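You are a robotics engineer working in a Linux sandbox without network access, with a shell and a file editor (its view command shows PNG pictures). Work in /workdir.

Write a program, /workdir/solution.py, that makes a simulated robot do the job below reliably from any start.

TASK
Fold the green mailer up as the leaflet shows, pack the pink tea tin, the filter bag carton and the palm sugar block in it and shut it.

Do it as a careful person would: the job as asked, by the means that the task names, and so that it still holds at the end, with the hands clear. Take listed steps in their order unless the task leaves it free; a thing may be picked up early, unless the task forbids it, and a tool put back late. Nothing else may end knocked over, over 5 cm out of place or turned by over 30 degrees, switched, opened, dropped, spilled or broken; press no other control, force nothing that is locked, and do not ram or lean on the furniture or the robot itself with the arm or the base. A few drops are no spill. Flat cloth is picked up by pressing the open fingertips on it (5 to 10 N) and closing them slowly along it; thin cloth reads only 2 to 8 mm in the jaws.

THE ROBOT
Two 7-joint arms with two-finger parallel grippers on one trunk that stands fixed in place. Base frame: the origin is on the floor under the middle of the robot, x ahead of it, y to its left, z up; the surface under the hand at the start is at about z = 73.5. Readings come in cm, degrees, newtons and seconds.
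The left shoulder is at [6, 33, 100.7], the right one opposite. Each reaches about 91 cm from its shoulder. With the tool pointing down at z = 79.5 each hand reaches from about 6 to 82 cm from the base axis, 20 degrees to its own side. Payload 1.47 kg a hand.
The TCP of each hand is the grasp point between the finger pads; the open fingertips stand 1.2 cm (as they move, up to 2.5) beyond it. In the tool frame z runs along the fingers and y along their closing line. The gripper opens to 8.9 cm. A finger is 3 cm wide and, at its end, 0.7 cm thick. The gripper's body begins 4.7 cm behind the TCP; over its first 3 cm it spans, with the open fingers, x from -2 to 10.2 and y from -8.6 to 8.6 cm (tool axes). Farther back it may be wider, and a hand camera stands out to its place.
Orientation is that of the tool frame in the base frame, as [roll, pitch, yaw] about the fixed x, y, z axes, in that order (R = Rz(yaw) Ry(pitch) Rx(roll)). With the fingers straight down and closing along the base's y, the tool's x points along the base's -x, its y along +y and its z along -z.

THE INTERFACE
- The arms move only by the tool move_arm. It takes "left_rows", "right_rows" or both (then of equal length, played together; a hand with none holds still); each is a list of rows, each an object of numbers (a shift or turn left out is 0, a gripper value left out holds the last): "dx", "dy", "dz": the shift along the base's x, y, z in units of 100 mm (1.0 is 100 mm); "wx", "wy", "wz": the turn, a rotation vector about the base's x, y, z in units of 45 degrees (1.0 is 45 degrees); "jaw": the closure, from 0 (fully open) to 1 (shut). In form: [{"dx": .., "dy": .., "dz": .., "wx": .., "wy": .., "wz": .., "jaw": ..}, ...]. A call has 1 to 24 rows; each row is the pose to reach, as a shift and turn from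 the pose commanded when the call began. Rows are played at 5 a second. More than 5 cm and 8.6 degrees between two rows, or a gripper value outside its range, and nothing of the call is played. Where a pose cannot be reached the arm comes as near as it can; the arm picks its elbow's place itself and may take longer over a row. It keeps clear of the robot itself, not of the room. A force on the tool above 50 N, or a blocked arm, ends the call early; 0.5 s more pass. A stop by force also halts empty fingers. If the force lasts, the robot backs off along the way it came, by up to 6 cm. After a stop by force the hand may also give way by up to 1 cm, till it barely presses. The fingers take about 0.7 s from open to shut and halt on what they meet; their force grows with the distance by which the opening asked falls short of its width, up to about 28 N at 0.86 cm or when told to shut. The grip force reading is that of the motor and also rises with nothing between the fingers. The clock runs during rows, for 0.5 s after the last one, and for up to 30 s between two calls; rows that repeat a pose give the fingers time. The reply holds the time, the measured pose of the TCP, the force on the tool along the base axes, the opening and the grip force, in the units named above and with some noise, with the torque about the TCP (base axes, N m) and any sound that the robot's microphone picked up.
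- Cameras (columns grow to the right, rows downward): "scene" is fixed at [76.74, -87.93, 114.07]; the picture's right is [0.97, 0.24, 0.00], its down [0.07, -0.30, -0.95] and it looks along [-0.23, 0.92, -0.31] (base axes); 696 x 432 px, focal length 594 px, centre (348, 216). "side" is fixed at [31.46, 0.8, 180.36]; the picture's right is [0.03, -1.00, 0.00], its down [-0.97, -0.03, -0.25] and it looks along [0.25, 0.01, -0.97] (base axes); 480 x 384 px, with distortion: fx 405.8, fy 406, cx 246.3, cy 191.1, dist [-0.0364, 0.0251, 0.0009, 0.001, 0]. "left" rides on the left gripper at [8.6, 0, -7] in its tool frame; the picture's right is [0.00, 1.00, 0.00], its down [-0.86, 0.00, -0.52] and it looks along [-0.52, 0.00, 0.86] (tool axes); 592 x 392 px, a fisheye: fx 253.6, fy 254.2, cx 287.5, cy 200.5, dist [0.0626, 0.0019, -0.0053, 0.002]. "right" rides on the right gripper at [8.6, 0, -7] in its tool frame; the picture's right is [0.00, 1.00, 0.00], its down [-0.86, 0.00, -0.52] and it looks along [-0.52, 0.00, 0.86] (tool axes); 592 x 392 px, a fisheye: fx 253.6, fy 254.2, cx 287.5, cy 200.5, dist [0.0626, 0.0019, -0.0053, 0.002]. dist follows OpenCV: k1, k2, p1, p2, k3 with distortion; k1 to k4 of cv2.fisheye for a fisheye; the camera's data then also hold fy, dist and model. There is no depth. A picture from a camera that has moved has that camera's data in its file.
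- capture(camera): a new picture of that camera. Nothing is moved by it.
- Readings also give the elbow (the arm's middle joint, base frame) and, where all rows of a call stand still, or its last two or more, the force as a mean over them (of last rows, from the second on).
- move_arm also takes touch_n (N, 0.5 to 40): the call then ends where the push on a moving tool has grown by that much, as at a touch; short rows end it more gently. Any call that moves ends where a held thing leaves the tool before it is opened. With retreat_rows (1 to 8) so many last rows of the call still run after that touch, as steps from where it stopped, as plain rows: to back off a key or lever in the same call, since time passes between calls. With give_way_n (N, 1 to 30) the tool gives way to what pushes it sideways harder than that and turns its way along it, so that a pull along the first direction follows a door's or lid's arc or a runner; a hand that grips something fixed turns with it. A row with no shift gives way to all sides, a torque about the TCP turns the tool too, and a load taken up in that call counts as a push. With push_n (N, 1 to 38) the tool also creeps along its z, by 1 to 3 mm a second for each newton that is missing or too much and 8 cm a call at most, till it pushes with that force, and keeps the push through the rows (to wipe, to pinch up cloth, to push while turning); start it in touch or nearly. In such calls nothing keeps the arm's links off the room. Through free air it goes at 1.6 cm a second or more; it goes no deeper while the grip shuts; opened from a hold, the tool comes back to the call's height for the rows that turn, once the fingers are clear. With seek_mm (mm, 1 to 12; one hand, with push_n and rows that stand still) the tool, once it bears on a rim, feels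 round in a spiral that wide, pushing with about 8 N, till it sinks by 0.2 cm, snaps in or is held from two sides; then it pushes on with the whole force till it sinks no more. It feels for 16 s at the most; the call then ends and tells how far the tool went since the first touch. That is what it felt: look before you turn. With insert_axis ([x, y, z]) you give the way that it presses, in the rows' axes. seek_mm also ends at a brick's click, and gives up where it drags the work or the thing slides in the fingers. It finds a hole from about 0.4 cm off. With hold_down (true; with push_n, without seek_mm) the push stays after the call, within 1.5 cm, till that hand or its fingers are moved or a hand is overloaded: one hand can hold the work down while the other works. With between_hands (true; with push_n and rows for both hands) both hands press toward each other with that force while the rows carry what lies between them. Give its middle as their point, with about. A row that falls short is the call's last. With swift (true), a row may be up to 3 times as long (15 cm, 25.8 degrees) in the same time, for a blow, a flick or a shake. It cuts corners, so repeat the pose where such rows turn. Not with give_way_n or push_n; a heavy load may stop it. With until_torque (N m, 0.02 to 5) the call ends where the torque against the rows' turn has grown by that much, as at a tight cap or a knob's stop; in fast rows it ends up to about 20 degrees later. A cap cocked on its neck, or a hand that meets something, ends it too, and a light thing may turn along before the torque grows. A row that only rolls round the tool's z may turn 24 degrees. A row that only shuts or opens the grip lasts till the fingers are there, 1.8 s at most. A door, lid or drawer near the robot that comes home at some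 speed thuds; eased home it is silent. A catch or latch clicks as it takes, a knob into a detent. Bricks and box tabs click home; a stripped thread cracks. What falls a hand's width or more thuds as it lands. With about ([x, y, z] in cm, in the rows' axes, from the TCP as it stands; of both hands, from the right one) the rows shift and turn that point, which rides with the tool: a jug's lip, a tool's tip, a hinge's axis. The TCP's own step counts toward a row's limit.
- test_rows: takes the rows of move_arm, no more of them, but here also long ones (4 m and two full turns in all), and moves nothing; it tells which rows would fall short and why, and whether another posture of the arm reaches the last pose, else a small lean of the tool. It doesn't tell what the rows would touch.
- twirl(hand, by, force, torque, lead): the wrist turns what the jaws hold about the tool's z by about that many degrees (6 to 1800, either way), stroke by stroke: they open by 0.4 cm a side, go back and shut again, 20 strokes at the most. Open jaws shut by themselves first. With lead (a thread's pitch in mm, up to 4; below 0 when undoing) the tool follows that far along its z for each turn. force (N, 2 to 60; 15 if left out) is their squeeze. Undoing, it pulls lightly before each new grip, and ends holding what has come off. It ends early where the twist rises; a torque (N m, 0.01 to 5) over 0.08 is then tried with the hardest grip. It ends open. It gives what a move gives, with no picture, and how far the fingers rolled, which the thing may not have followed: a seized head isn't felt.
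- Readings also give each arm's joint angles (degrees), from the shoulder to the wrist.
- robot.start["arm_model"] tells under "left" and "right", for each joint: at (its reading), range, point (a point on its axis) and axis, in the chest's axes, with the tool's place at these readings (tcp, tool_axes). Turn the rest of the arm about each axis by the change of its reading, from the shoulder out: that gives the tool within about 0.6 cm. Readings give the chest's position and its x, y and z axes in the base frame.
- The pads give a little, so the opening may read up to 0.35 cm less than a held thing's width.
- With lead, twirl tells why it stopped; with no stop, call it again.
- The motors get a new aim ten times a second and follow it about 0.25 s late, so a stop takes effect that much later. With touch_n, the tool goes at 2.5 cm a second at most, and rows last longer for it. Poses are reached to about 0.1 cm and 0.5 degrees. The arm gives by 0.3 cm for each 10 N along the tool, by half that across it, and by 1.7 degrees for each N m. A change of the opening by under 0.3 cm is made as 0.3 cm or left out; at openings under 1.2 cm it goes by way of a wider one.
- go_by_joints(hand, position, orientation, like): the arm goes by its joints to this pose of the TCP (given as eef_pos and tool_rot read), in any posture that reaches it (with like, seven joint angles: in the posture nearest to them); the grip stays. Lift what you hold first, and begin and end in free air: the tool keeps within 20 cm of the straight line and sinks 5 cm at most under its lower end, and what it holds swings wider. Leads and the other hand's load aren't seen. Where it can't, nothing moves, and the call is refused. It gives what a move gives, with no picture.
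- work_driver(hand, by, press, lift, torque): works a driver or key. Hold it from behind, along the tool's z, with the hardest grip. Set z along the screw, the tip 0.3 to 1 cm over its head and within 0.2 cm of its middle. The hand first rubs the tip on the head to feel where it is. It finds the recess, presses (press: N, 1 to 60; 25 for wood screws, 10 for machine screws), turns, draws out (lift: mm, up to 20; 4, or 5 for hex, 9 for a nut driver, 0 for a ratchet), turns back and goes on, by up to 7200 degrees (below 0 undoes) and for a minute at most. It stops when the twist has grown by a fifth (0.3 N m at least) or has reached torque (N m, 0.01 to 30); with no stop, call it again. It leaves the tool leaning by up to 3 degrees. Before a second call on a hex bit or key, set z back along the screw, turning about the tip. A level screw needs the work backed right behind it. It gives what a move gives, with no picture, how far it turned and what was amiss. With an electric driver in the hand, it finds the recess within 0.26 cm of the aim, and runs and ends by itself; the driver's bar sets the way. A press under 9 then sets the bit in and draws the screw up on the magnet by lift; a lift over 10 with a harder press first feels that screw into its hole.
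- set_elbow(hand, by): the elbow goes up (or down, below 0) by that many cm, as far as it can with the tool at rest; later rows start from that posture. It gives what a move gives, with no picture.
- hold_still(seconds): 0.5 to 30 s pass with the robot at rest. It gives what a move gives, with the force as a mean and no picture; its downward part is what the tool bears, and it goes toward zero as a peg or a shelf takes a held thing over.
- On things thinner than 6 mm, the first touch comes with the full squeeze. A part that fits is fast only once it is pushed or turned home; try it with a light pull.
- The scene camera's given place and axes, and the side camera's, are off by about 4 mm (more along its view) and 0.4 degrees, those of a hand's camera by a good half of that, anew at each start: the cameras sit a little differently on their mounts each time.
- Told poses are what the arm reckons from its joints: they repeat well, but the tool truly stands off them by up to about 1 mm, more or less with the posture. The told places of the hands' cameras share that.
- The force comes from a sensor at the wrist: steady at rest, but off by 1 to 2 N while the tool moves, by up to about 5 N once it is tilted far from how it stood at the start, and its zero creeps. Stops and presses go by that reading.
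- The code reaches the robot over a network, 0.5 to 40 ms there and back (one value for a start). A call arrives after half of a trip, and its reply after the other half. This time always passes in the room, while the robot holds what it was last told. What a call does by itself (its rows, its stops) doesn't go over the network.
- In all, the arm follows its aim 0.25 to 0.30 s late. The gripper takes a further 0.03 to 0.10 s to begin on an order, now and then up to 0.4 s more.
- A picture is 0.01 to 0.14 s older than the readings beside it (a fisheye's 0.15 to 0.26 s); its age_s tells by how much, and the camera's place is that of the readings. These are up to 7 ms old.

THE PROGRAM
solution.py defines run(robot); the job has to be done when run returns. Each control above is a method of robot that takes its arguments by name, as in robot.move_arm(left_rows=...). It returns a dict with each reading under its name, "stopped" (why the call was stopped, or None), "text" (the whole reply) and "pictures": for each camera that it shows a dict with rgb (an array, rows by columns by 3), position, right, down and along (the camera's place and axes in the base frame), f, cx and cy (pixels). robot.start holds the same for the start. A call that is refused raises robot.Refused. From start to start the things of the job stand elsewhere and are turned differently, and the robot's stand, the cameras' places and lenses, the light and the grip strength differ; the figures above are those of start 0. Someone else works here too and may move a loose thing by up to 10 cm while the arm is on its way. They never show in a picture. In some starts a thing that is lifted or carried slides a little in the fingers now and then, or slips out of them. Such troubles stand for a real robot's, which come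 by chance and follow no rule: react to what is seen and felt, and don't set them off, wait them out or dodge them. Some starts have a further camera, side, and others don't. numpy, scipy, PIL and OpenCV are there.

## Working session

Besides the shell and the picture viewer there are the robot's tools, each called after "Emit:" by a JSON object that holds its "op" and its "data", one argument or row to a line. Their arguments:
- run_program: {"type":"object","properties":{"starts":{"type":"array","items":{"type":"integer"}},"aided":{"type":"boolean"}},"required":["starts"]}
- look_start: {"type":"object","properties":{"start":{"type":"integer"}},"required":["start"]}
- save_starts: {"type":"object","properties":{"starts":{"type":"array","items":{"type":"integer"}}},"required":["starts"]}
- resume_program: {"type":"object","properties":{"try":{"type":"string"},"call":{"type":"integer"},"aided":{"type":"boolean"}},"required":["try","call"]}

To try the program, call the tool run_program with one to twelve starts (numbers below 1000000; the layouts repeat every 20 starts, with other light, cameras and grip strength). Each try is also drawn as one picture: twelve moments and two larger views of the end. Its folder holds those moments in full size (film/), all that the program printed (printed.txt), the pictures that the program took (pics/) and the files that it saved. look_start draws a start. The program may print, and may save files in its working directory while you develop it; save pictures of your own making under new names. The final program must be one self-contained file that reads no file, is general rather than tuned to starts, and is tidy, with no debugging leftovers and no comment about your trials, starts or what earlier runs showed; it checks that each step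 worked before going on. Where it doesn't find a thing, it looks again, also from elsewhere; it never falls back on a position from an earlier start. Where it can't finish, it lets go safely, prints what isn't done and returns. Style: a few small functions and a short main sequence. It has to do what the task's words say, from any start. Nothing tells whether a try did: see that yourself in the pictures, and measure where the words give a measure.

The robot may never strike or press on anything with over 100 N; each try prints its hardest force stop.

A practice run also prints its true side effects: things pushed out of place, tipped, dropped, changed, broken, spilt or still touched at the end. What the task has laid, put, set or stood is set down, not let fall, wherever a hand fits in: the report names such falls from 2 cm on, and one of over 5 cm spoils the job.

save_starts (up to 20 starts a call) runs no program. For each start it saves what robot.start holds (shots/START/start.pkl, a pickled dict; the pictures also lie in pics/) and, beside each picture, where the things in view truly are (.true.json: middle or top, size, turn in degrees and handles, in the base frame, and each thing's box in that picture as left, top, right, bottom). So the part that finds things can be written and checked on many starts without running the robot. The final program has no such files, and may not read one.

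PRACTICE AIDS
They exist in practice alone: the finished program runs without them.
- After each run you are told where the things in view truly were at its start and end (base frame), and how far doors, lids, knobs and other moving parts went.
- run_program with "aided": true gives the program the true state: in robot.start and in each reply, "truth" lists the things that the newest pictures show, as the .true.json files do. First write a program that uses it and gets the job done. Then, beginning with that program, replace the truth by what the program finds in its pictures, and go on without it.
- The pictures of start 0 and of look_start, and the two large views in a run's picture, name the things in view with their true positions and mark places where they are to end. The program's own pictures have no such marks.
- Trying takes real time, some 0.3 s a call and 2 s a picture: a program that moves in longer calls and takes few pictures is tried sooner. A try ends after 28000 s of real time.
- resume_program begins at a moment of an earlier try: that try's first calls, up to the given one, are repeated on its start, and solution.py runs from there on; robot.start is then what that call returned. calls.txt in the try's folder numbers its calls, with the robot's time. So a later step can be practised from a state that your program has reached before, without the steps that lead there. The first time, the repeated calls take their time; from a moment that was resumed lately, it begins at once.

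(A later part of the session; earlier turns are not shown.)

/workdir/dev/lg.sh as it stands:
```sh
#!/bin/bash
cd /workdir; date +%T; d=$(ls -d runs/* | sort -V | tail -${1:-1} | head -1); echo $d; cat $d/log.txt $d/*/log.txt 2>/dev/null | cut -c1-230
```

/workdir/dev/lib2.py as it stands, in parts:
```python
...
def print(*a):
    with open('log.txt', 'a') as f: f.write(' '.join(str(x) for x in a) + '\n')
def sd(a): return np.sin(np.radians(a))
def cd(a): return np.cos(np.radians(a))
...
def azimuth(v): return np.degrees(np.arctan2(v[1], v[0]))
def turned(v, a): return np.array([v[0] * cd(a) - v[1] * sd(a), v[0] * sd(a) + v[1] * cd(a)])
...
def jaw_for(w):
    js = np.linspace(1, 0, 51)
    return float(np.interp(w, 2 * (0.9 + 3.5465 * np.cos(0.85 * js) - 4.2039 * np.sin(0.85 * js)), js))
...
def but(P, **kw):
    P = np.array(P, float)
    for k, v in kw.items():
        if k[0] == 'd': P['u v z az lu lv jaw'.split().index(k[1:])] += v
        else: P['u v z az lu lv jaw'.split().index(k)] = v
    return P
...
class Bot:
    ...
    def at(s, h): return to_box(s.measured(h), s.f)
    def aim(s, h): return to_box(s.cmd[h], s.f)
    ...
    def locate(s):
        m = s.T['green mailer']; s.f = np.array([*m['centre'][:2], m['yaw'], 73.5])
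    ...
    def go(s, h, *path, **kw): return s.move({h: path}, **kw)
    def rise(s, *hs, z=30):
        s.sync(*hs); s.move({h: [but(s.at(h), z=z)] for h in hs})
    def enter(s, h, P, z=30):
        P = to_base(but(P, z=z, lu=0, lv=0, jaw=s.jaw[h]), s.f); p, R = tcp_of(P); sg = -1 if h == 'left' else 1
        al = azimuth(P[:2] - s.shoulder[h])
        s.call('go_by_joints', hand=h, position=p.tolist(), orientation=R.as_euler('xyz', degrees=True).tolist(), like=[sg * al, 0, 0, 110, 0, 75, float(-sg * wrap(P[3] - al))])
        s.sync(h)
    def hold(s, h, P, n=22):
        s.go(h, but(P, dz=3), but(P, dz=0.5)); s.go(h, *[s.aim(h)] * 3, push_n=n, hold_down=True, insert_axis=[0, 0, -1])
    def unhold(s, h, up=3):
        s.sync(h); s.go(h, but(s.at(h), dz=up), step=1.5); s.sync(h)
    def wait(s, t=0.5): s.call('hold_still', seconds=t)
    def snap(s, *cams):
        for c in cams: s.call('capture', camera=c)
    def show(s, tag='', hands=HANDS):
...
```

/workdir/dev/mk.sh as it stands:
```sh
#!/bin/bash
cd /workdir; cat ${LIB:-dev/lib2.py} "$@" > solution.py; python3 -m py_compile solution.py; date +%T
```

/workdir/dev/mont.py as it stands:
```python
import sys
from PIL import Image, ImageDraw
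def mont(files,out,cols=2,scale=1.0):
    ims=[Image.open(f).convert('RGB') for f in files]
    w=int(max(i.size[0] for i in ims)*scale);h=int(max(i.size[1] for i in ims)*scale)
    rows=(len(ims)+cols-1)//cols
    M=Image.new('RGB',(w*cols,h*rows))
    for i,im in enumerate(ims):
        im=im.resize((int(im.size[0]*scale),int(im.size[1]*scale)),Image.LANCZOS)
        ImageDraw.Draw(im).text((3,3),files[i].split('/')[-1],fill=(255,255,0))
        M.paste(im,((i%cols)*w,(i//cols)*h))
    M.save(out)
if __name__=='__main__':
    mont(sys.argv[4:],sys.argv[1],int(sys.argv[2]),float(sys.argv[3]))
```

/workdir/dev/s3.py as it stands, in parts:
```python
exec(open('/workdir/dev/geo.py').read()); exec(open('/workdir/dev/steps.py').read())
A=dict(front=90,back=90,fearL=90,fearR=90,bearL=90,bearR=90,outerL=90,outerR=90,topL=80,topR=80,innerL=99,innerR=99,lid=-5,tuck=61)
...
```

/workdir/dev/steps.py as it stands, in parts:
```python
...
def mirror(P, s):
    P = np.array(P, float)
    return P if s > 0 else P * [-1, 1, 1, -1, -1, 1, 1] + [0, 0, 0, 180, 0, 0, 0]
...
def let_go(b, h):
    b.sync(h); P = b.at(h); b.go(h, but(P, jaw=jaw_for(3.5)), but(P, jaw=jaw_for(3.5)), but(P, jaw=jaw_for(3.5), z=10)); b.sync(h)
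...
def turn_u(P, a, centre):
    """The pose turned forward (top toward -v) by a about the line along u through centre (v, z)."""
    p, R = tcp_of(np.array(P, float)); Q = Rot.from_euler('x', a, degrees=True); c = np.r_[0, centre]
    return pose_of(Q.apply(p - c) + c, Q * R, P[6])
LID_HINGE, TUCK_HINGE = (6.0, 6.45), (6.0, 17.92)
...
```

```bash
cd /workdir && dev/lg.sh | cut -c1-190
```

```text
16:24:27
runs/040_start16
#6 283s wing: R[11.70,4.23,12.43] F[2.5,0.9,-0.5] | box 0.0,0.0,0.3 y0 t1 | BW=91.2 RLW=31.6
#7 285s wing: R[8.63,2.47,12.55] F[2.5,0.4,-0.3] | box -0.1,0.1,0.2 y1 t1 | lid=-2.1 RLW=99.1
#8 287s wing: R[5.02,3.93,12.51] F[1.3,-0.8,0.2] | box 0.0,0.1,0.1 y1 | lid=-10.4 RLW=145.5 TF=60.5
#10 292s held: R[4.99,3.99,12.49] F[0.6,-0.7,-0.2] | box 0.0,0.1,0.1 y0 | lid=-10.4 RLW=145.7 TF=60.5
#12 295s free: R[14.83,2.73,14.61] F[0.2,-0.1,-0.2] | box 0.0,0.0,0.1 y0 | BW=89.3 RLW=84.9
   q ('l', [13, 3, -11, 149, 46, 36, 52]) ('r', [42, 11, -6, 127, 102, 27, 62])
#20 308s held: L[-22.02,8.02,29.99] F[-0.2,0.0,0.1] R[3.93,-6.06,2.99] F[0.1,-0.1,0.1] | box -0.0,-0.2,0.1 y0 | BW=89.3 lid=-7.7 RLW=84.9
#23 313s wing: L[-11.68,4.17,12.62] F[-0.2,3.3,-1.1] | box 0.0,0.0,0.3 y0 t2 | LLW=23.7 RLW=84.8
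#24 315s wing: L[-8.77,2.48,12.73] F[-2.1,3.0,-1.8] | box 0.1,0.2,0.3 y0 t2 | LLW=97.0 lid=4.5
#25 317s wing: L[-5.07,3.91,12.63] F[-0.9,0.7,-1.7] | box 0.0,0.2,0.1 y-1 | LLW=150.2 lid=-5.4 TF=60.3
#27 322s held: L[-4.99,4.01,12.64] F[-0.8,0.5,-2.0] | box 0.1,0.1,0.1 y-1 | LLW=151.1 lid=-5.6 TF=60.3
#29 325s free: L[-14.87,2.78,14.77] F[1.2,1.6,-0.8] | box 0.0,0.0,0.1 y0 | BW=89.1 LLW=88.1 RLW=84.8
   q ('l', [-24, 6, -5, 132, 58, 68, 52]) ('r', [52, 31, 1, 112, 42, 22, 105])
```

```bash
cd /workdir && ls runs/040_start16/pics | tail -4; tail -1 runs/040_start16/calls.txt; python3 dev/mont.py /tmp/m.png 2 1.0 $(ls runs/040_start16/pics/*.png | tail -2)
```

```text
252_scene.json
252_scene.png
253_side.json
253_side.png
211 325.2 s capture
```

View /tmp/m.png

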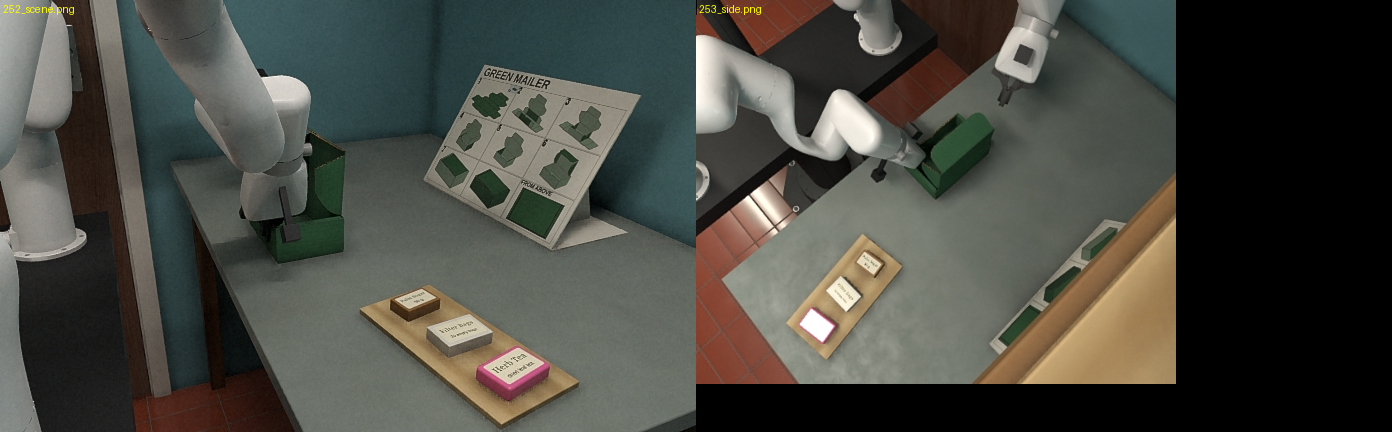

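```bash
cd /workdir
cat >> dev/steps.py <<'E'
def corner_pose(s, lid, w=8.8, lean=0, tuck=None, a=3.0):
    """Open jaws over the corner of lid and tuck: the rear finger on the lid, the front one on the tuck if its angle is given."""
    back = lambda r, t: np.array([-r * sd(t) + 0.15 * cd(t), r * cd(t) + 0.15 * sd(t)])
    rear = LID_HINGE + back(11.47 - a, lid)
    if tuck:
        chord = rear - LID_HINGE - 11.47 * np.array([-sd(lid), cd(lid)]) - back(3.0, lid + tuck); w, lean = np.linalg.norm(chord), azimuth(chord)
    return mirror([2, *(rear - turned([w / 2, 0], lean)), 0, 0, -lean, jaw_for(w)], s)
def shut(b, h, s):
    C = lambda *a, **k: corner_pose(s, *a, **k)
    b.go(h, but(C(-14, lean=-10), dz=9), C(-14, lean=-10)); b.snap('scene'); b.show('over')
    for A in ((-5, 0, 5, 10, 15), (20, 25, 30, 35), (40, 45, 50, 55)):
        b.go(h, *[C(t, lean=np.interp(t, [0, 45], [-10, 0])) for t in A]); b.show('lid', [h])
    b.snap('scene')
    for A in ((65, 75, 85), (95, 104, 112)):
        b.go(h, *[C(55, tuck=t) for t in A]); b.show('tuck', [h])
    b.snap('scene')
    b.go(h, *[C(t, tuck=112) for t in (58, 61, 64, 68)]); b.show('in', [h]); b.snap('scene')
    b.go(h, C(68, 6, 15), C(72, 7, 0)); b.show('open', [h])
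    for t in (78, 84, 88, 90, 92):
        b.go(h, C(t, 7, 0)); b.show('down', [h])
    b.wait(5); b.snap('scene'); b.show('held')
    b.go(h, but(b.aim(h), dz=1), but(b.aim(h), dz=8), step=1); b.snap('scene'); b.show('free')
E
cat > dev/e18.py <<'E'
def main(b):
    b.snap('side'); b.locate(); b.only = 'lid TF BW FW RLW LLW'.split()
    b.rise('left'); b.enter('left', [-8, 2, 0, 180, 0, 0, 1])
    let_go(b, 'right'); b.snap('side'); b.locate()
    b.go('right', [13, -3, 12, 0, 30, 0, 0.3], [11, 0, 11, 0, 30, 0, 0])
    b.hold('right', [10.1, 0, 6.3, 0, 30, 0, 0], 16); b.snap('scene', 'side'); b.show('hold'); b.locate()
    shut(b, 'left', -1)
    b.unhold('right'); b.rise('left', 'right'); b.wait(5); b.snap('scene', 'side', 'left'); b.show('end')
E
dev/mk.sh dev/steps.py dev/e18.py
```

```text
16:25:37
```

Emit:
{"op": "resume_program", "data": {
  "try": "040_start16",
  "call": 211,
  "aided": true
}}

```text
start 16: the program ran to its end; ended at 366 s after 37 calls; force stops 0; side effects: none; picture: runs/041_start16/film.png
truly, at the start (base frame, cm): green mailer middle [50.2, 12.3, 73.6], turned 1.0 degrees; pink tea tin middle [57.5, -29.0, 75.4], turned 13.0 degrees; green mailer inside top [50.2, 12.7, 73.8], turned 1.0 degrees; filter bag carton middle [56.1, -20.1, 75.3], turned 4.0 degrees; palm sugar block middle [54.7, -11.2, 75.3], turned 12.0 degrees; order board middle [56.1, -20.1, 73.9], turned 9.0 degrees; green mailer left outer wall middle [37.7, 12.0, 73.6], turned to -0.0 degrees (shut 90.0, open 0.0); green mailer left wall top middle [34.2, 11.9, 73.6], turned to -0.0 degrees (shut 90.0, open 0.0); green mailer left inner wall middle [30.8, 11.9, 73.6], turned to -0.0 degrees (shut 90.0, open 0.0); green mailer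 left back ear middle [38.4, 21.0, 73.6], turned to 0.0 degrees (shut 90.0, open 0.0); green mailer left front ear middle [38.8, 3.1, 73.6], turned to -0.0 degrees (shut 90.0, open 0.0); green mailer front wall middle [50.4, 3.3, 73.6], turned to 0.0 degrees (shut 90.0, open 0.0); green mailer back wall middle [50.0, 21.4, 73.6], turned to -0.0 degrees (shut 90.0, open 0.0); green mailer right front ear middle [62.0, 3.7, 73.6], turned to -0.0 degrees (shut 90.0, open 0.0); green mailer left lid wing middle [39.3, 30.1, 73.6], turned to 0.0 degrees (shut 90.0, open 0.0); green mailer lid middle [49.8, 30.3, 73.6], turned to -0.0 degrees (shut 90.0, open 0.0)
truly, at the end (base frame, cm): green mailer middle [40.2, 21.6, 73.6], turned -90.0 degrees; pink tea tin middle [57.5, -29.0, 75.4], turned 13.0 degrees; filter bag carton middle [56.1, -20.1, 75.3], turned 4.0 degrees; palm sugar block middle [54.7, -11.2, 75.3], turned 12.0 degrees; green mailer tuck flap middle [37.2, 21.6, 89.6], turned to 60.3 degrees (shut 90.0, open 0.0); green mailer lid middle [43.0, 21.6, 84.8], turned to 30.9 degrees (shut 90.0, open 0.0); green mailer right lid wing middle [41.0, 13.2, 83.7], turned to 84.2 degrees (shut 90.0, open 0.0); green mailer left lid wing middle [41.0, 29.9, 83.7], turned to 87.6 degrees (shut 90.0, open 0.0); green mailer right wall top middle [40.2, 12.6, 79.9], turned to 92.0 degrees (shut 90.0, open 0.0); green mailer left wall top middle [40.2, 30.6, 80.0], turned to 81.8 degrees (shut 90.0, open 0.0); green mailer right outer wall middle [40.2, 12.3, 76.8], turned to 89.6 degrees (shut 90.0, open 0.0); green mailer back wall middle [46.1, 21.6, 76.8], turned to 90.7 degrees (shut 90.0, open 0.0); green mailer left inner wall middle [40.2, 30.3, 76.9],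 turned to 97.5 degrees (shut 90.0, open 0.0); green mailer front wall middle [34.3, 21.6, 76.8], turned to 89.9 degrees (shut 90.0, open 0.0); green mailer left outer wall middle [40.2, 31.0, 76.8], turned to 89.6 degrees (shut 90.0, open 0.0); order board middle [56.1, -20.1, 73.9], turned 9.0 degrees
truly, parts that move: green mailer left outer wall turns from 90 (shut) to 0 (open) degrees: -0 at the start, -0 to 89.6 on the way, 89.6 at the end; green mailer left wall top turns from 90 (shut) to 0 (open) degrees: -0 at the start, -0 to 81.8 on the way, 81.8 at the end; green mailer left inner wall turns from 90 (shut) to 0 (open) degrees: -0 at the start, -0 to 98.8 on the way, 97.5 at the end; green mailer left back ear turns from 90 (shut) to 0 (open) degrees: 0 at the start, 0 to 89.5 on the way, 89.5 at the end; green mailer left front ear turns from 90 (shut) to 0 (open) degrees: -0 at the start, -0 to -0 on the way, -0 at the end; green mailer front wall turns from 90 (shut) to 0 (open) degrees: 0 at the start, 0 to 91.2 on the way, 89.9 at the end; green mailer back wall turns from 90 (shut) to 0 (open) degrees: -0 at the start, -0 to 91.2 on the way, 90.7 at the end; green mailer right front ear turns from 90 (shut) to 0 (open) degrees: -0 at the start, -0 to -0 on the way, -0 at the end
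```

```bash
cd /workdir && dev/lg.sh | cut -c1-190
```

```text
16:27:18
runs/041_start16
#10 334s hold: L[-7.96,1.99,30.01] F[-0.4,0.0,0.0] R[9.92,0.08,6.14] F[3.3,-3.5,14.0] | box 0.0,0.0,0.0 y0 | BW=89.3 FW=89.9 lid=-3.4 RLW=83.3 TF=60.3
#12 336s over: L[-1.95,3.85,15.44] F[-0.0,-0.4,0.6] R[9.92,0.13,6.12] F[3.9,-3.5,16.0] | box -0.1,0.0,0.0 y0 | BW=89.3 FW=89.9 LLW=87.7 lid=-3.4 RLW=83.3 TF=60.3
#13 337s lid: L[-2.02,-0.41,15.23] F[0.6,1.2,0.5] | box -0.1,0.0,0.0 y0 | BW=91.2 FW=89.9 LLW=87.7 lid=11.5 RLW=83.3 TF=60.3
#14 339s lid: L[-2.17,-3.03,13.79] F[-2.9,2.9,2.1] | box -0.7,-1.2,0.1 y8 | BW=91.2 FW=89.9 LLW=87.6 lid=23.1 RLW=82.8 TF=60.0
#15 340s lid: L[-2.05,-5.08,11.94] F[-3.2,-1.7,9.5] | box -0.9,-1.8,0.0 y11 | FW=89.9 LLW=87.6 lid=38.4 RLW=88.1 TF=58.6
#17 342s tuck: L[-2.16,-2.47,11.96] F[-6.3,5.4,9.3] | box -0.9,-1.8,0.1 y11 t1 | FW=89.9 LLW=87.6 lid=24.1 RLW=83.5 TF=92.7
#18 344s tuck: L[-2.11,-1.97,11.52] F[-4.4,6.9,6.1] | box -0.9,-2.0,0.2 y12 t1 | BW=91.2 FW=89.9 LLW=87.6 lid=25.4 RLW=83.5 TF=108.4
#20 345s in: L[-2.08,-2.88,9.94] F[-2.0,4.0,12.3] | box -0.9,-2.1,0.0 y13 | FW=89.9 LLW=87.6 lid=38.2 RLW=88.2 TF=111.8
#22 347s open: L[-2.02,-4.84,10.70] F[-5.0,-5.9,24.4] | box -1.1,-1.6,0.0 y10 | FW=89.9 LLW=87.8 lid=43.1 RLW=88.0 TF=62.0
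#23 347s down: L[-2.01,-4.92,10.10] F[-6.5,-5.3,26.9] | box -1.1,-1.5,0.0 y9 | FW=89.9 LLW=88.0 lid=51.3 RLW=88.3 TF=56.0
#24 348s down: L[-1.99,-4.87,9.66] F[-8.0,-7.4,33.7] | box -1.1,-1.5,0.0 y9 | FW=89.9 LLW=88.1 lid=56.1 RLW=88.3 TF=54.8
#25 349s down: L[-2.01,-4.38,9.23] F[-8.9,-0.2,31.9] | box -1.1,-1.3,1.0 y9 t10 | FW=89.9 LLW=88.4 lid=64.0 RLW=89.0 TF=53.2
#26 350s down: L[-2.02,-4.35,9.10] F[-8.9,0.3,34.1] | box -1.1,-1.3,1.0 y9 t9 | FW=89.9 LLW=88.4 lid=65.6 RLW=89.0 TF=52.7
#27 350s down: L[-1.99,-4.21,8.93] F[-10.7,0.6,35.0] | box -1.1,-1.3,1.1 y9 t11 | FW=89.9 LLW=88.5 lid=68.1 RLW=89.0 TF=52.3
#29 356s held: L[-1.90,-4.23,8.90] F[-8.6,1.2,34.6] R[10.25,0.04,3.85] F[4.4,-0.5,2.1] | box -1.0,-1.3,1.2 y9 t11 | FW=89.9 LLW=88.5 lid=68.4 RLW=89.0 TF=52.2
   ! 30 stopped in row 8 (left hand): the held thing left the tool; the commanded pose is now the measured one
#31 358s free: L[-2.00,-5.99,14.29] F[-0.5,-0.5,0.5] R[10.04,-0.03,3.73] F[0.1,0.1,-0.2] | box -0.8,-6.9,1.0 y0 t9 | BW=90.7 FW=89.9 LLW=87.6 lid=27.3 RLW=83.4 TF=75.1
#37 366s end: L[-2.04,-6.06,29.99] F[-0.3,0.0,0.2] R[10.14,0.01,29.96] F[0.3,-0.2,-0.1] | box -0.8,-7.3,0.0 y0 | BW=90.7 FW=89.9 LLW=87.6 lid=30.9 RLW=84.2 TF=60.3
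```

```bash
cd /workdir && ls runs/041_start16/pics/*scene.png | tail -9; python3 - <<'E'
import cv2,glob,numpy as np
fs=sorted(glob.glob('/workdir/runs/041_start16/pics/*scene.png'))[-8:]
ims=[cv2.resize(cv2.imread(f)[90:300,180:400],None,fx=2,fy=2,interpolation=cv2.INTER_CUBIC) for f in fs[:6]]
im=np.vstack([np.hstack(ims[:3]),np.hstack(ims[3:6])]); cv2.imwrite('/tmp/m.png',(255*(im/255.)**0.6).astype(np.uint8))
E
```

```text
runs/041_start16/pics/266_scene.png
runs/041_start16/pics/269_scene.png
runs/041_start16/pics/273_scene.png
runs/041_start16/pics/276_scene.png
runs/041_start16/pics/278_scene.png
runs/041_start16/pics/286_scene.png
runs/041_start16/pics/288_scene.png
runs/041_start16/pics/292_scene.png
```

View /tmp/m.png

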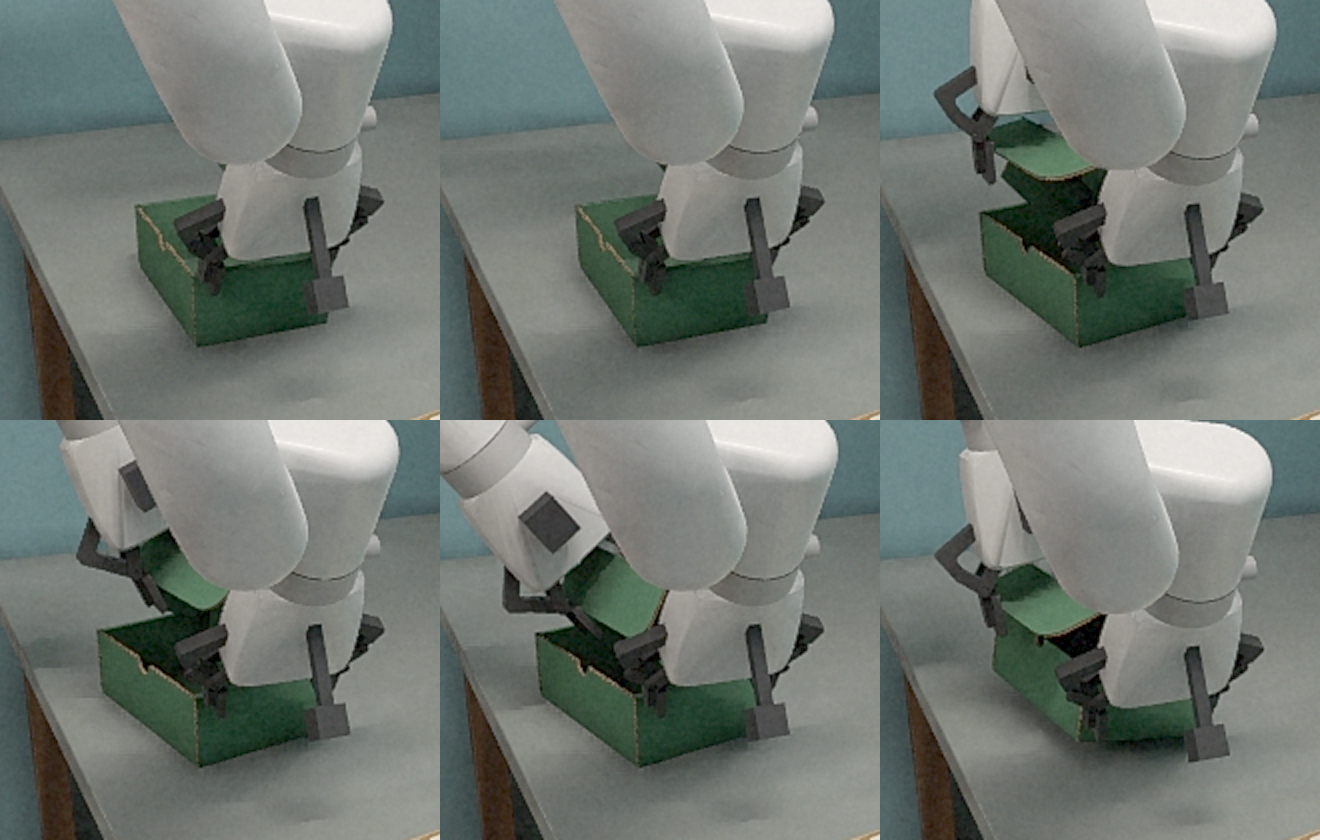

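```bash
cd /workdir && python3 - <<'E'
s=open('/workdir/dev/steps.py').read()
s=s.replace("return mirror([2, *(rear - turned([w / 2, 0], lean)), 0, 0, -lean, jaw_for(w)], s)",
"""tip = rear - turned([w / 2, 0], lean)
    return mirror(turn_u([-4.5, tip[0], tip[1] + 1.55 * sd(15), 0, 15, 0, jaw_for(w)], lean, tip), s)""")
open('/workdir/dev/steps.py','w').write(s)
E
sed -i "s/b.hold('right', \[10.1, 0, 6.3, 0, 30, 0, 0\], 16)/b.hold('right', [10.35, 0, 6.2, 0, 25, 0, 0], 26)/; s/\[11, 0, 11, 0, 30, 0, 0\]/[11, 0, 11, 0, 25, 0, 0]/; s/b.enter('left', \[-8, 2, 0, 180, 0, 0, 1\])/b.enter('left', [-12, 2, 0, 180, 0, 0, 1])/" dev/e18.py
dev/mk.sh dev/steps.py dev/e18.py
```

```text
16:29:25
```

Emit:
{"op": "resume_program", "data": {
  "try": "040_start16",
  "call": 211,
  "aided": true
}}

```text
start 16: the program ran to its end; ended at 367 s after 37 calls; force stops 0; side effects: none; picture: runs/042_start16/film.png
truly, at the start (base frame, cm): green mailer middle [50.2, 12.3, 73.6], turned 1.0 degrees; pink tea tin middle [57.5, -29.0, 75.4], turned 13.0 degrees; green mailer inside top [50.2, 12.7, 73.8], turned 1.0 degrees; filter bag carton middle [56.1, -20.1, 75.3], turned 4.0 degrees; palm sugar block middle [54.7, -11.2, 75.3], turned 12.0 degrees; order board middle [56.1, -20.1, 73.9], turned 9.0 degrees; green mailer left outer wall middle [37.7, 12.0, 73.6], turned to -0.0 degrees (shut 90.0, open 0.0); green mailer left wall top middle [34.2, 11.9, 73.6], turned to -0.0 degrees (shut 90.0, open 0.0); green mailer left inner wall middle [30.8, 11.9, 73.6], turned to -0.0 degrees (shut 90.0, open 0.0); green mailer left back ear middle [38.4, 21.0, 73.6], turned to 0.0 degrees (shut 90.0, open 0.0); green mailer left front ear middle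 [38.8, 3.1, 73.6], turned to -0.0 degrees (shut 90.0, open 0.0); green mailer front wall middle [50.4, 3.3, 73.6], turned to 0.0 degrees (shut 90.0, open 0.0); green mailer back wall middle [50.0, 21.4, 73.6], turned to -0.0 degrees (shut 90.0, open 0.0); green mailer right front ear middle [62.0, 3.7, 73.6], turned to -0.0 degrees (shut 90.0, open 0.0); green mailer left lid wing middle [39.3, 30.1, 73.6], turned to 0.0 degrees (shut 90.0, open 0.0); green mailer lid middle [49.8, 30.3, 73.6], turned to -0.0 degrees (shut 90.0, open 0.0)
truly, at the end (base frame, cm): pink tea tin middle [57.5, -29.0, 75.4], turned 13.0 degrees; green mailer inside top [47.8, 21.1, 73.8], turned -89.0 degrees; filter bag carton middle [56.1, -20.1, 75.3], turned 4.0 degrees; palm sugar block middle [54.7, -11.2, 75.3], turned 12.0 degrees; green mailer right wall top middle [47.6, 12.1, 79.9], turned to 94.0 degrees (shut 90.0, open 0.0); green mailer lid middle [47.5, 21.1, 79.7], turned to 91.2 degrees (shut 90.0, open 0.0); green mailer right lid wing middle [47.7, 12.8, 77.4], turned to 88.1 degrees (shut 90.0, open 0.0); green mailer right outer wall middle [47.6, 11.8, 76.8], turned to 89.6 degrees (shut 90.0, open 0.0); green mailer right inner wall middle [47.6, 12.4, 76.8], turned to 86.3 degrees (shut 90.0, open 0.0); green mailer front wall middle [41.5, 21.0, 76.8], turned to 89.3 degrees (shut 90.0, open 0.0); green mailer tuck flap middle [41.8, 21.0, 76.7], turned to 88.3 degrees (shut 90.0, open 0.0); green mailer left wall top middle [47.2, 30.1, 80.0], turned to 80.9 degrees (shut 90.0, open 0.0); green mailer back wall middle [53.3, 21.2, 76.8], turned to 91.1 degrees (shut 90.0, open 0.0); green mailer left lid wing middle [47.3, 29.3, 77.4], turned to 89.1 degrees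 (shut 90.0, open 0.0); green mailer left inner wall middle [47.2, 29.7, 77.0], turned to 98.4 degrees (shut 90.0, open 0.0); green mailer left outer wall middle [47.2, 30.5, 76.8], turned to 89.6 degrees (shut 90.0, open 0.0)
truly, parts that move: green mailer left outer wall turns from 90 (shut) to 0 (open) degrees: -0 at the start, -0 to 89.6 on the way, 89.6 at the end; green mailer left wall top turns from 90 (shut) to 0 (open) degrees: -0 at the start, -0 to 80.9 on the way, 80.9 at the end; green mailer left inner wall turns from 90 (shut) to 0 (open) degrees: -0 at the start, -0 to 98.7 on the way, 98.4 at the end; green mailer left back ear turns from 90 (shut) to 0 (open) degrees: 0 at the start, 0 to 89.5 on the way, 89.5 at the end; green mailer left front ear turns from 90 (shut) to 0 (open) degrees: -0 at the start, -0 to -0 on the way, -0 at the end; green mailer front wall turns from 90 (shut) to 0 (open) degrees: 0 at the start, 0 to 89.9 on the way, 89.3 at the end; green mailer back wall turns from 90 (shut) to 0 (open) degrees: -0 at the start, -0 to 91.2 on the way, 91.1 at the end; green mailer right front ear turns from 90 (shut) to 0 (open) degrees: -0 at the start, -0 to -0 on the way, -0 at the end
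```

```bash
cd /workdir && dev/lg.sh | cut -c1-190
```

```text
16:30:18
runs/042_start16
#10 334s hold: L[-11.96,1.97,30.03] F[-0.3,0.0,0.1] R[10.12,-0.01,6.11] F[4.0,-4.8,16.8] | box -0.1,0.0,0.0 y0 | BW=89.3 FW=89.9 LLW=87.7 lid=-3.4 RLW=83.3 TF=60.3
#12 337s over: L[4.48,3.87,15.77] F[1.0,-0.2,0.1] R[10.23,0.09,6.08] F[7.0,-6.6,25.4] | box 0.0,0.0,0.0 y0 | BW=89.3 FW=89.9 LLW=87.7 lid=-3.4 RLW=83.3 TF=60.9
#13 338s lid: L[4.47,-0.40,15.59] F[0.0,2.1,1.0] | box 0.0,0.0,0.0 y0 | BW=91.0 FW=89.9 LLW=87.7 lid=12.7 RLW=83.3 TF=60.7
#14 339s lid: L[4.35,-2.79,14.32] F[-1.1,7.0,2.6] | box -0.1,-0.1,0.0 y1 | BW=91.2 FW=89.9 LLW=87.7 lid=27.7 RLW=84.1 TF=60.7
#15 341s lid: L[4.45,-5.30,11.87] F[0.5,2.0,2.0] | box -0.1,-0.2,0.0 y2 | BW=91.2 FW=89.9 LLW=88.1 lid=51.6 RLW=88.8 TF=60.6
#17 342s tuck: L[4.44,-3.32,11.51] F[1.5,-1.9,2.1] | box -0.1,-0.2,0.0 y1 | BW=91.1 FW=89.9 LLW=88.2 lid=55.5 RLW=88.8 TF=86.9
#18 343s tuck: L[4.40,-2.84,11.20] F[0.5,-2.9,2.5] | box -0.2,-0.1,0.0 y1 | BW=90.0 FW=89.9 LLW=88.2 lid=57.0 RLW=88.8 TF=112.0
#20 345s in: L[4.49,-3.58,9.06] F[0.4,-0.6,1.2] | box -0.2,-0.1,0.0 y1 | BW=90.0 FW=89.9 LLW=88.5 lid=67.6 RLW=88.6 TF=112.5
#22 347s open: L[4.45,-5.55,9.65] F[1.3,1.1,2.0] | box -0.2,-0.1,0.0 y1 | BW=91.2 FW=89.4 LLW=88.6 lid=70.5 RLW=88.5 TF=102.9
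#23 348s down: L[4.44,-5.82,8.77] F[0.7,0.9,3.0] | box -0.2,-0.1,0.0 y1 | BW=91.2 FW=89.4 LLW=88.8 lid=76.7 RLW=88.4 TF=100.2
#24 348s down: L[4.42,-5.98,7.86] F[0.3,0.9,0.9] | box -0.2,-0.1,0.0 y1 | BW=91.2 FW=89.4 LLW=88.9 lid=83.2 RLW=88.2 TF=95.7
#25 349s down: L[4.41,-6.00,7.34] F[0.1,0.6,1.9] | box -0.2,-0.1,0.0 y1 | BW=91.1 FW=89.3 LLW=89.0 lid=87.0 RLW=88.1 TF=92.5
#26 350s down: L[4.42,-5.99,7.02] F[-0.1,0.8,2.2] | box -0.2,-0.1,0.0 y1 | BW=91.1 FW=89.3 LLW=89.0 lid=89.1 RLW=88.1 TF=90.5
#27 351s down: L[4.43,-6.04,6.72] F[-0.4,0.4,3.5] | box -0.2,-0.1,0.0 y1 | BW=91.1 FW=89.3 LLW=89.1 lid=91.2 RLW=88.1 TF=88.3
#29 356s held: L[4.42,-6.03,6.72] F[-0.3,0.9,3.2] R[10.06,0.12,5.92] F[4.0,-5.5,24.3] | box -0.2,-0.1,0.0 y1 | BW=91.1 FW=89.3 LLW=89.1 lid=91.2 RLW=88.1 TF=88.3
#31 358s free: L[4.40,-6.00,14.65] F[-0.1,0.0,-0.3] R[10.05,0.15,5.92] F[4.9,-5.8,25.2] | box -0.2,-0.1,0.0 y1 | BW=91.1 FW=89.3 LLW=89.1 lid=91.2 RLW=88.1 TF=88.3
   ! 32 stopped in row 2 (right hand): the held thing left the tool; the commanded pose is now the measured one
#37 366s end: L[4.44,-5.92,29.99] F[0.2,0.5,0.0] R[10.56,-0.06,30.02] F[0.3,-0.2,-0.3] | box -0.2,-0.1,0.0 y1 | BW=91.1 FW=89.3 LLW=89.1 lid=91.2 RLW=88.1 TF=88.3
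```

```bash
cd /workdir
cp dev/steps.py dev/steps_ok1.py; cat dev/lay.py; cat dev/cam.py
```

```text
import sys,json,glob; sys.path.insert(0,'dev')
from cam import *
from PIL import Image
S=2.6
x,y=np.meshgrid(np.arange(125,5,-1/S),np.arange(75,-55,-1/S),indexing='ij')
P=np.stack([x,y,np.full_like(x,73.5)],-1)
tiles=[]
for s in range(20):
    f=glob.glob(f'shots/{s}/pics/*side.png')[0]; c=json.load(open(f[:-4]+'.json')); im=np.array(Image.open(f).convert('RGB'))
    uv=project(c,P.reshape(-1,3)).reshape(*x.shape,2).astype(np.float32)
    A=cv2.remap(im,uv[...,0],uv[...,1],cv2.INTER_LINEAR); A=np.clip(A*(110/A[A>0].mean()),0,255).astype(np.uint8)
    px=lambda X,Y:(int((75-Y)*S),int((125-X)*S))
    for X in (25,50,75,100): cv2.line(A,px(X,75),px(X,-55),(255,255,0),1)
    cv2.line(A,px(125,0),px(5,0),(255,255,0),1)
    cv2.putText(A,str(s),(4,18),0,0.7,(255,255,255),2); tiles.append(A)
Image.fromarray(np.vstack([np.hstack(tiles[i:i+5]) for i in range(0,20,5)])).save('/tmp/a.png')
import numpy as np, cv2
def project(c, P):
    P = np.atleast_2d(np.asarray(P, float))
    M = np.array([c['right'], c['down'], c['along']], float)
    q = (P - np.asarray(c['position'])) @ M.T
    z = q[:, 2]
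    if c.get('model') == 'fisheye':
        r = np.hypot(q[:, 0], q[:, 1]); t = np.arctan2(r, z); k = c['dist']
        s = t * (1 + k[0] * t**2 + k[1] * t**4 + k[2] * t**6 + k[3] * t**8) / np.maximum(r, 1e-9)
        x, y = q[:, 0] * s, q[:, 1] * s
    else:
        x, y = q[:, 0] / z, q[:, 1] / z
        if 'dist' in c:
            k1, k2, p1, p2, k3 = c['dist']; r2 = x * x + y * y; g = 1 + k1 * r2 + k2 * r2**2 + k3 * r2**3
            x, y = x * g + 2 * p1 * x * y + p2 * (r2 + 2 * x * x), y * g + p1 * (r2 + 2 * y * y) + 2 * p2 * x * y
    return np.column_stack([c['cx'] + c['f'] * x, c['cy'] + c.get('fy', c['f']) * y])
def rays(c, uv):
    uv = np.atleast_2d(np.asarray(uv, float))
    x = (uv[:, 0] - c['cx']) / c['f']; y = (uv[:, 1] - c['cy']) / c.get('fy', c['f'])
    if c.get('model') == 'fisheye':
        d = np.hypot(x, y); t = d.copy(); k = c['dist']
        for _ in range(12): t = d / (1 + k[0] * t**2 + k[1] * t**4 + k[2] * t**6 + k[3] * t**8)
        s = np.sin(t) / np.maximum(d, 1e-9); q = np.column_stack([x * s, y * s, np.cos(t)])
    else:
        if 'dist' in c:
            u = cv2.undistortPoints(np.column_stack([x, y])[:, None], np.eye(3), np.array(c['dist'], float))[:, 0]; x, y = u.T
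        q = np.column_stack([x, y, np.ones_like(x)])
    return q @ np.array([c['right'], c['down'], c['along']], float)
def on_plane(c, uv, z):
    r = rays(c, uv); p = np.asarray(c['position'], float)
    return p + r * ((z - p[2]) / r[:, 2])[:, None]
```

```bash
cd /workdir && python3 dev/lay.py; python3 - <<'E'
import json,glob,pickle
for s in range(20):
    T={}
    for f in glob.glob(f'/workdir/shots/{s}/**/*.true.json',recursive=True):
        d=json.load(open(f)); d=d if isinstance(d,list) else d.get('things',d)
        for t in d: T[t['name']]=t
    st=pickle.load(open(f'/workdir/shots/{s}/start.pkl','rb'))
    g=lambda n:('%5.1f %5.1f %4d'%(*T[n]['centre'][:2],T[n]['yaw']) if n in T else 'none')
    print(s,'M',g('green mailer'),'| B',g('order board'),'| L',st['left_eef_pos'],'R',st['right_eef_pos'],st['chest position'][2],list(st['pictures']))
E
```

```text
0 M  50.1   0.3   23 | B  64.8 -24.7   94 | L [38.25, 8.4, 105.73] R [46.96, -34.05, 105.57] 100.71 ['scene', 'right', 'left', 'side']
1 M  43.9  12.2 -126 | B  54.2 -22.4   57 | L [44.62, 12.27, 101.4] R [47.33, -32.27, 98.44] 100.69 ['scene', 'right', 'left', 'side']
2 M  48.7  16.5  -83 | B  56.8 -20.9   64 | L [44.56, 12.48, 104.91] R [55.07, -30.47, 100.2] 100.71 ['scene', 'right', 'left', 'side']
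3 M  40.2  10.9  -47 | B  62.8 -28.6 -102 | L [44.94, 11.25, 102.7] R [48.69, -25.78, 101.37] 100.71 ['scene', 'right', 'left', 'side']
4 M  42.5  24.2 -121 | B  43.9 -11.7  -87 | L [45.12, 30.41, 102.95] R [53.71, -18.87, 97.85] 100.7 ['scene', 'right', 'left', 'side']
5 M  47.3   8.8 -111 | B none | L [45.43, 8.98, 98.26] R [37.73, -26.82, 107.76] 100.69 ['scene', 'right', 'left', 'side']
6 M  64.3  13.6   10 | B  59.5 -12.0  120 | L [46.72, 25.89, 97.78] R [43.74, -15.16, 98.86] 100.7 ['scene', 'right', 'left', 'side']
7 M  44.1  19.6 -127 | B  52.1 -17.4  -84 | L [40.38, 22.57, 107.81] R [48.38, -21.25, 98.28] 100.72 ['scene', 'right', 'left', 'side']
8 M  57.3   7.3    7 | B none | L [53.66, 9.37, 100.45] R [36.89, -27.9, 107.84] 100.7 ['scene', 'right', 'left', 'side']
9 M  58.9  20.8  -62 | B  65.8 -20.3  177 | L [41.84, 19.78, 107.68] R [43.04, -17.02, 105.95] 100.7 ['scene', 'right', 'left', 'side']
10 M  44.9  34.2 -133 | B  58.5 -12.0  159 | L [42.66, 32.12, 105.39] R [56.22, -8.94, 99.91] 100.71 ['scene', 'right', 'left', 'side']
11 M  60.5  26.4  -99 | B  57.1 -17.9   -1 | L [39.07, 24.79, 105.81] R [42.6, -18.12, 106.1] 100.71 ['scene', 'right', 'left', 'side']
12 M  49.6  13.2   67 | B none | L [44.29, 13.35, 104.76] R [40.7, -21.94, 107.88] 100.69 ['scene', 'right', 'left', 'side']
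13 M  46.3  15.0  -79 | B  57.1 -26.0  121 | L [37.99, 9.53, 106.37] R [41.05, -21.44, 107.26] 100.71 ['scene', 'right', 'left', 'side']
14 M  56.7   8.7   -4 | B none | L [44.81, 11.55, 102.86] R [37.0, -27.78, 107.85] 100.69 ['scene', 'right', 'left', 'side']
15 M  40.8  27.4 -155 | B  57.3 -16.1   53 | L [47.61, 31.6, 101.52] R [60.27, -19.88, 97.03] 100.7 ['scene', 'right', 'left', 'side']
16 M  50.2  12.3    1 | B  56.1 -20.1    9 | L [36.77, 13.49, 107.52] R [54.15, -23.22, 98.14] 100.7 ['scene', 'right', 'left', 'side']
17 M  57.2   8.1 -132 | B none | L [44.72, 12.03, 99.46] R [39.25, -24.53, 107.91] 100.71 ['scene', 'right', 'left', 'side']
18 M  56.0  22.9  -58 | B none | L [49.04, 21.02, 99.8] R [42.53, -18.33, 105.99] 100.71 ['scene', 'right', 'left', 'side']
19 M  41.4  22.1  -40 | B none | L [45.07, 28.07, 97.65] R [42.92, -17.27, 104.81] 100.69 ['scene', 'right', 'left', 'side']
```

View /tmp/a.png

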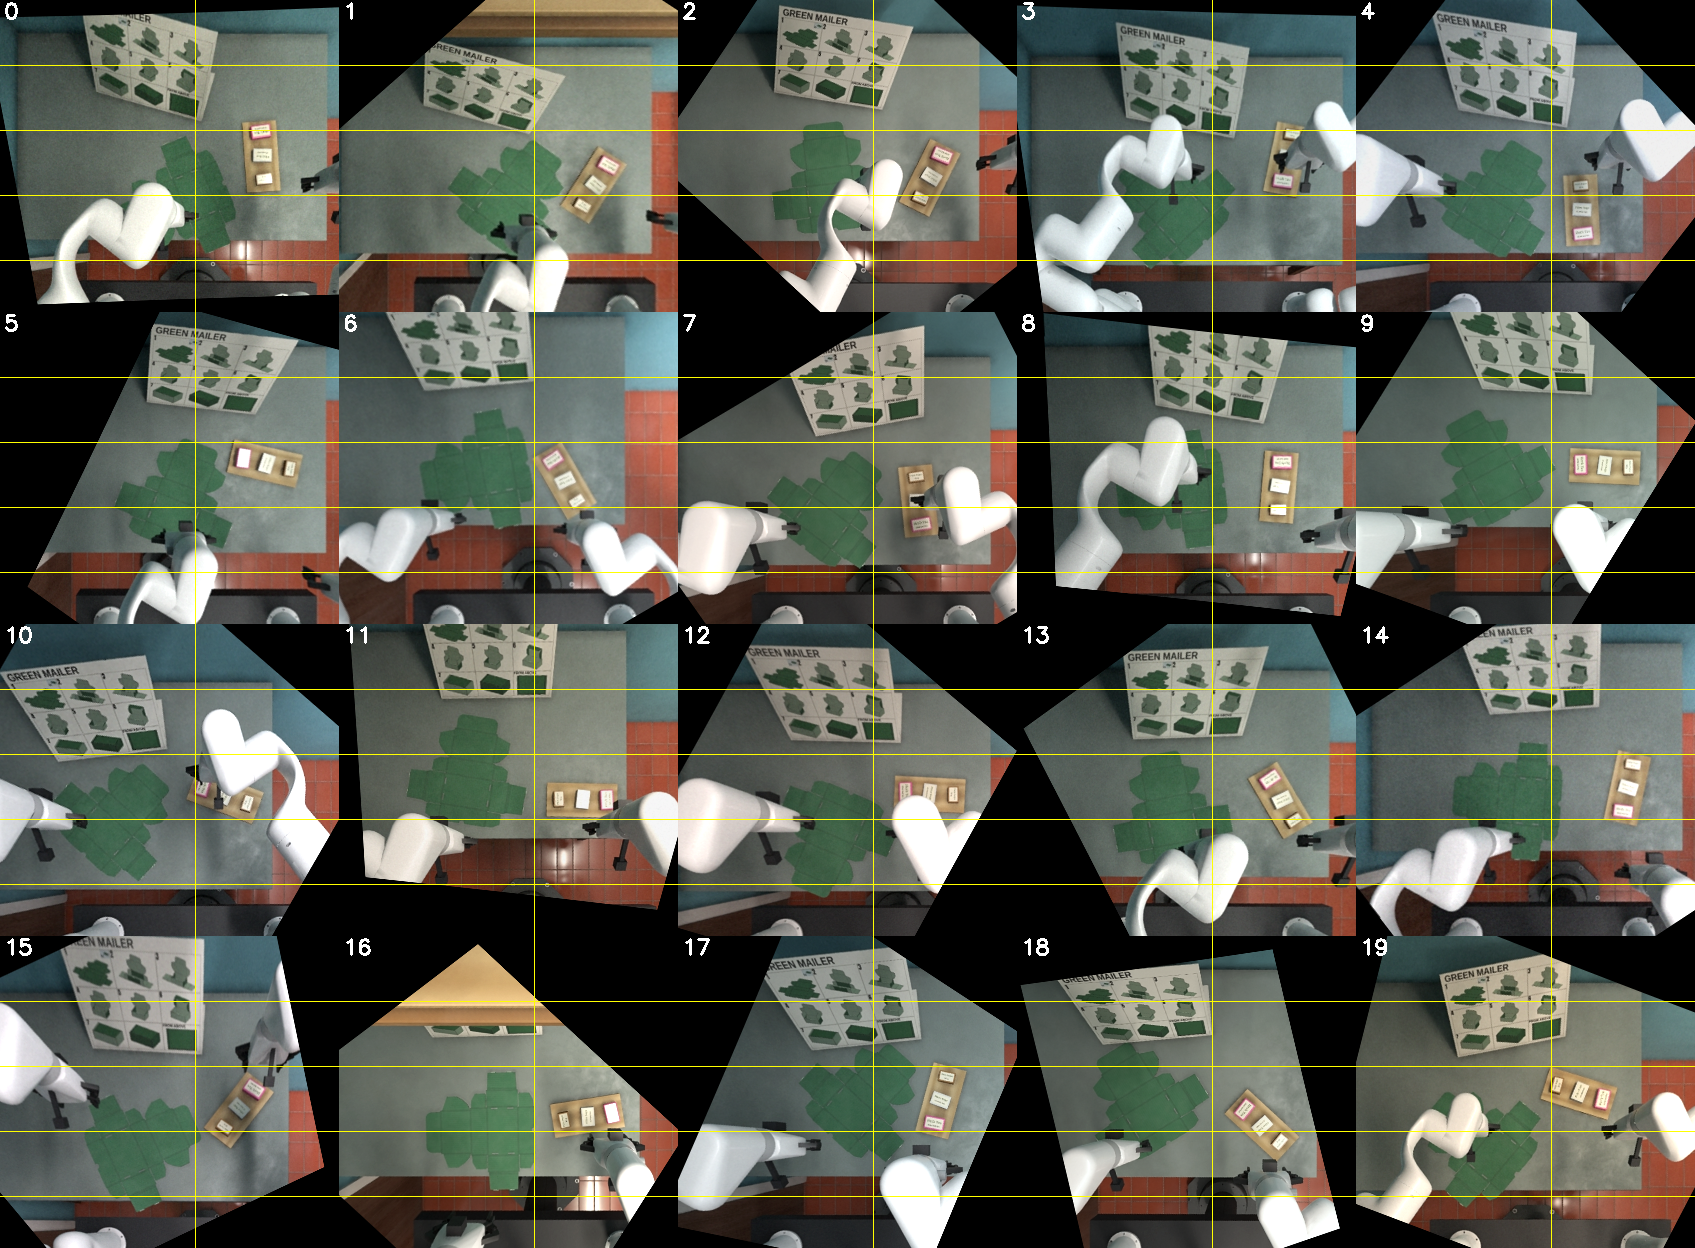

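```bash
cd /workdir && cat > dev/e19.py <<'E'
def main(b):
    b.locate(); h = 'left'; f0 = b.f.copy()
    az = -70 - f0[2]
    P = np.array([0, 5, 0.3, az, 0, 0, 0])
    b.go(h, but(b.at(h), jaw=0)); b.enter(h, P); b.go(h, but(P, z=3), but(P, z=0.8))
    b.go(h, but(P, z=-0.3), step=0.3, touch_n=3); b.snap('side'); b.show('touch', [h])
    for n, kw in ((6, dict(du=-4)), (12, dict(du=-4)), (6, dict(daz=30)), (12, dict(daz=30)), (20, dict(daz=30))):
        b.go(h, *[b.aim(h)] * 3, push_n=n)
        b.go(h, but(b.aim(h), **kw), push_n=n, step=1.5, turn=6); b.snap('side'); b.show(f'{n} {kw}', [h])
E
dev/mk.sh dev/steps.py dev/e19.py
```

```text
16:31:47
```

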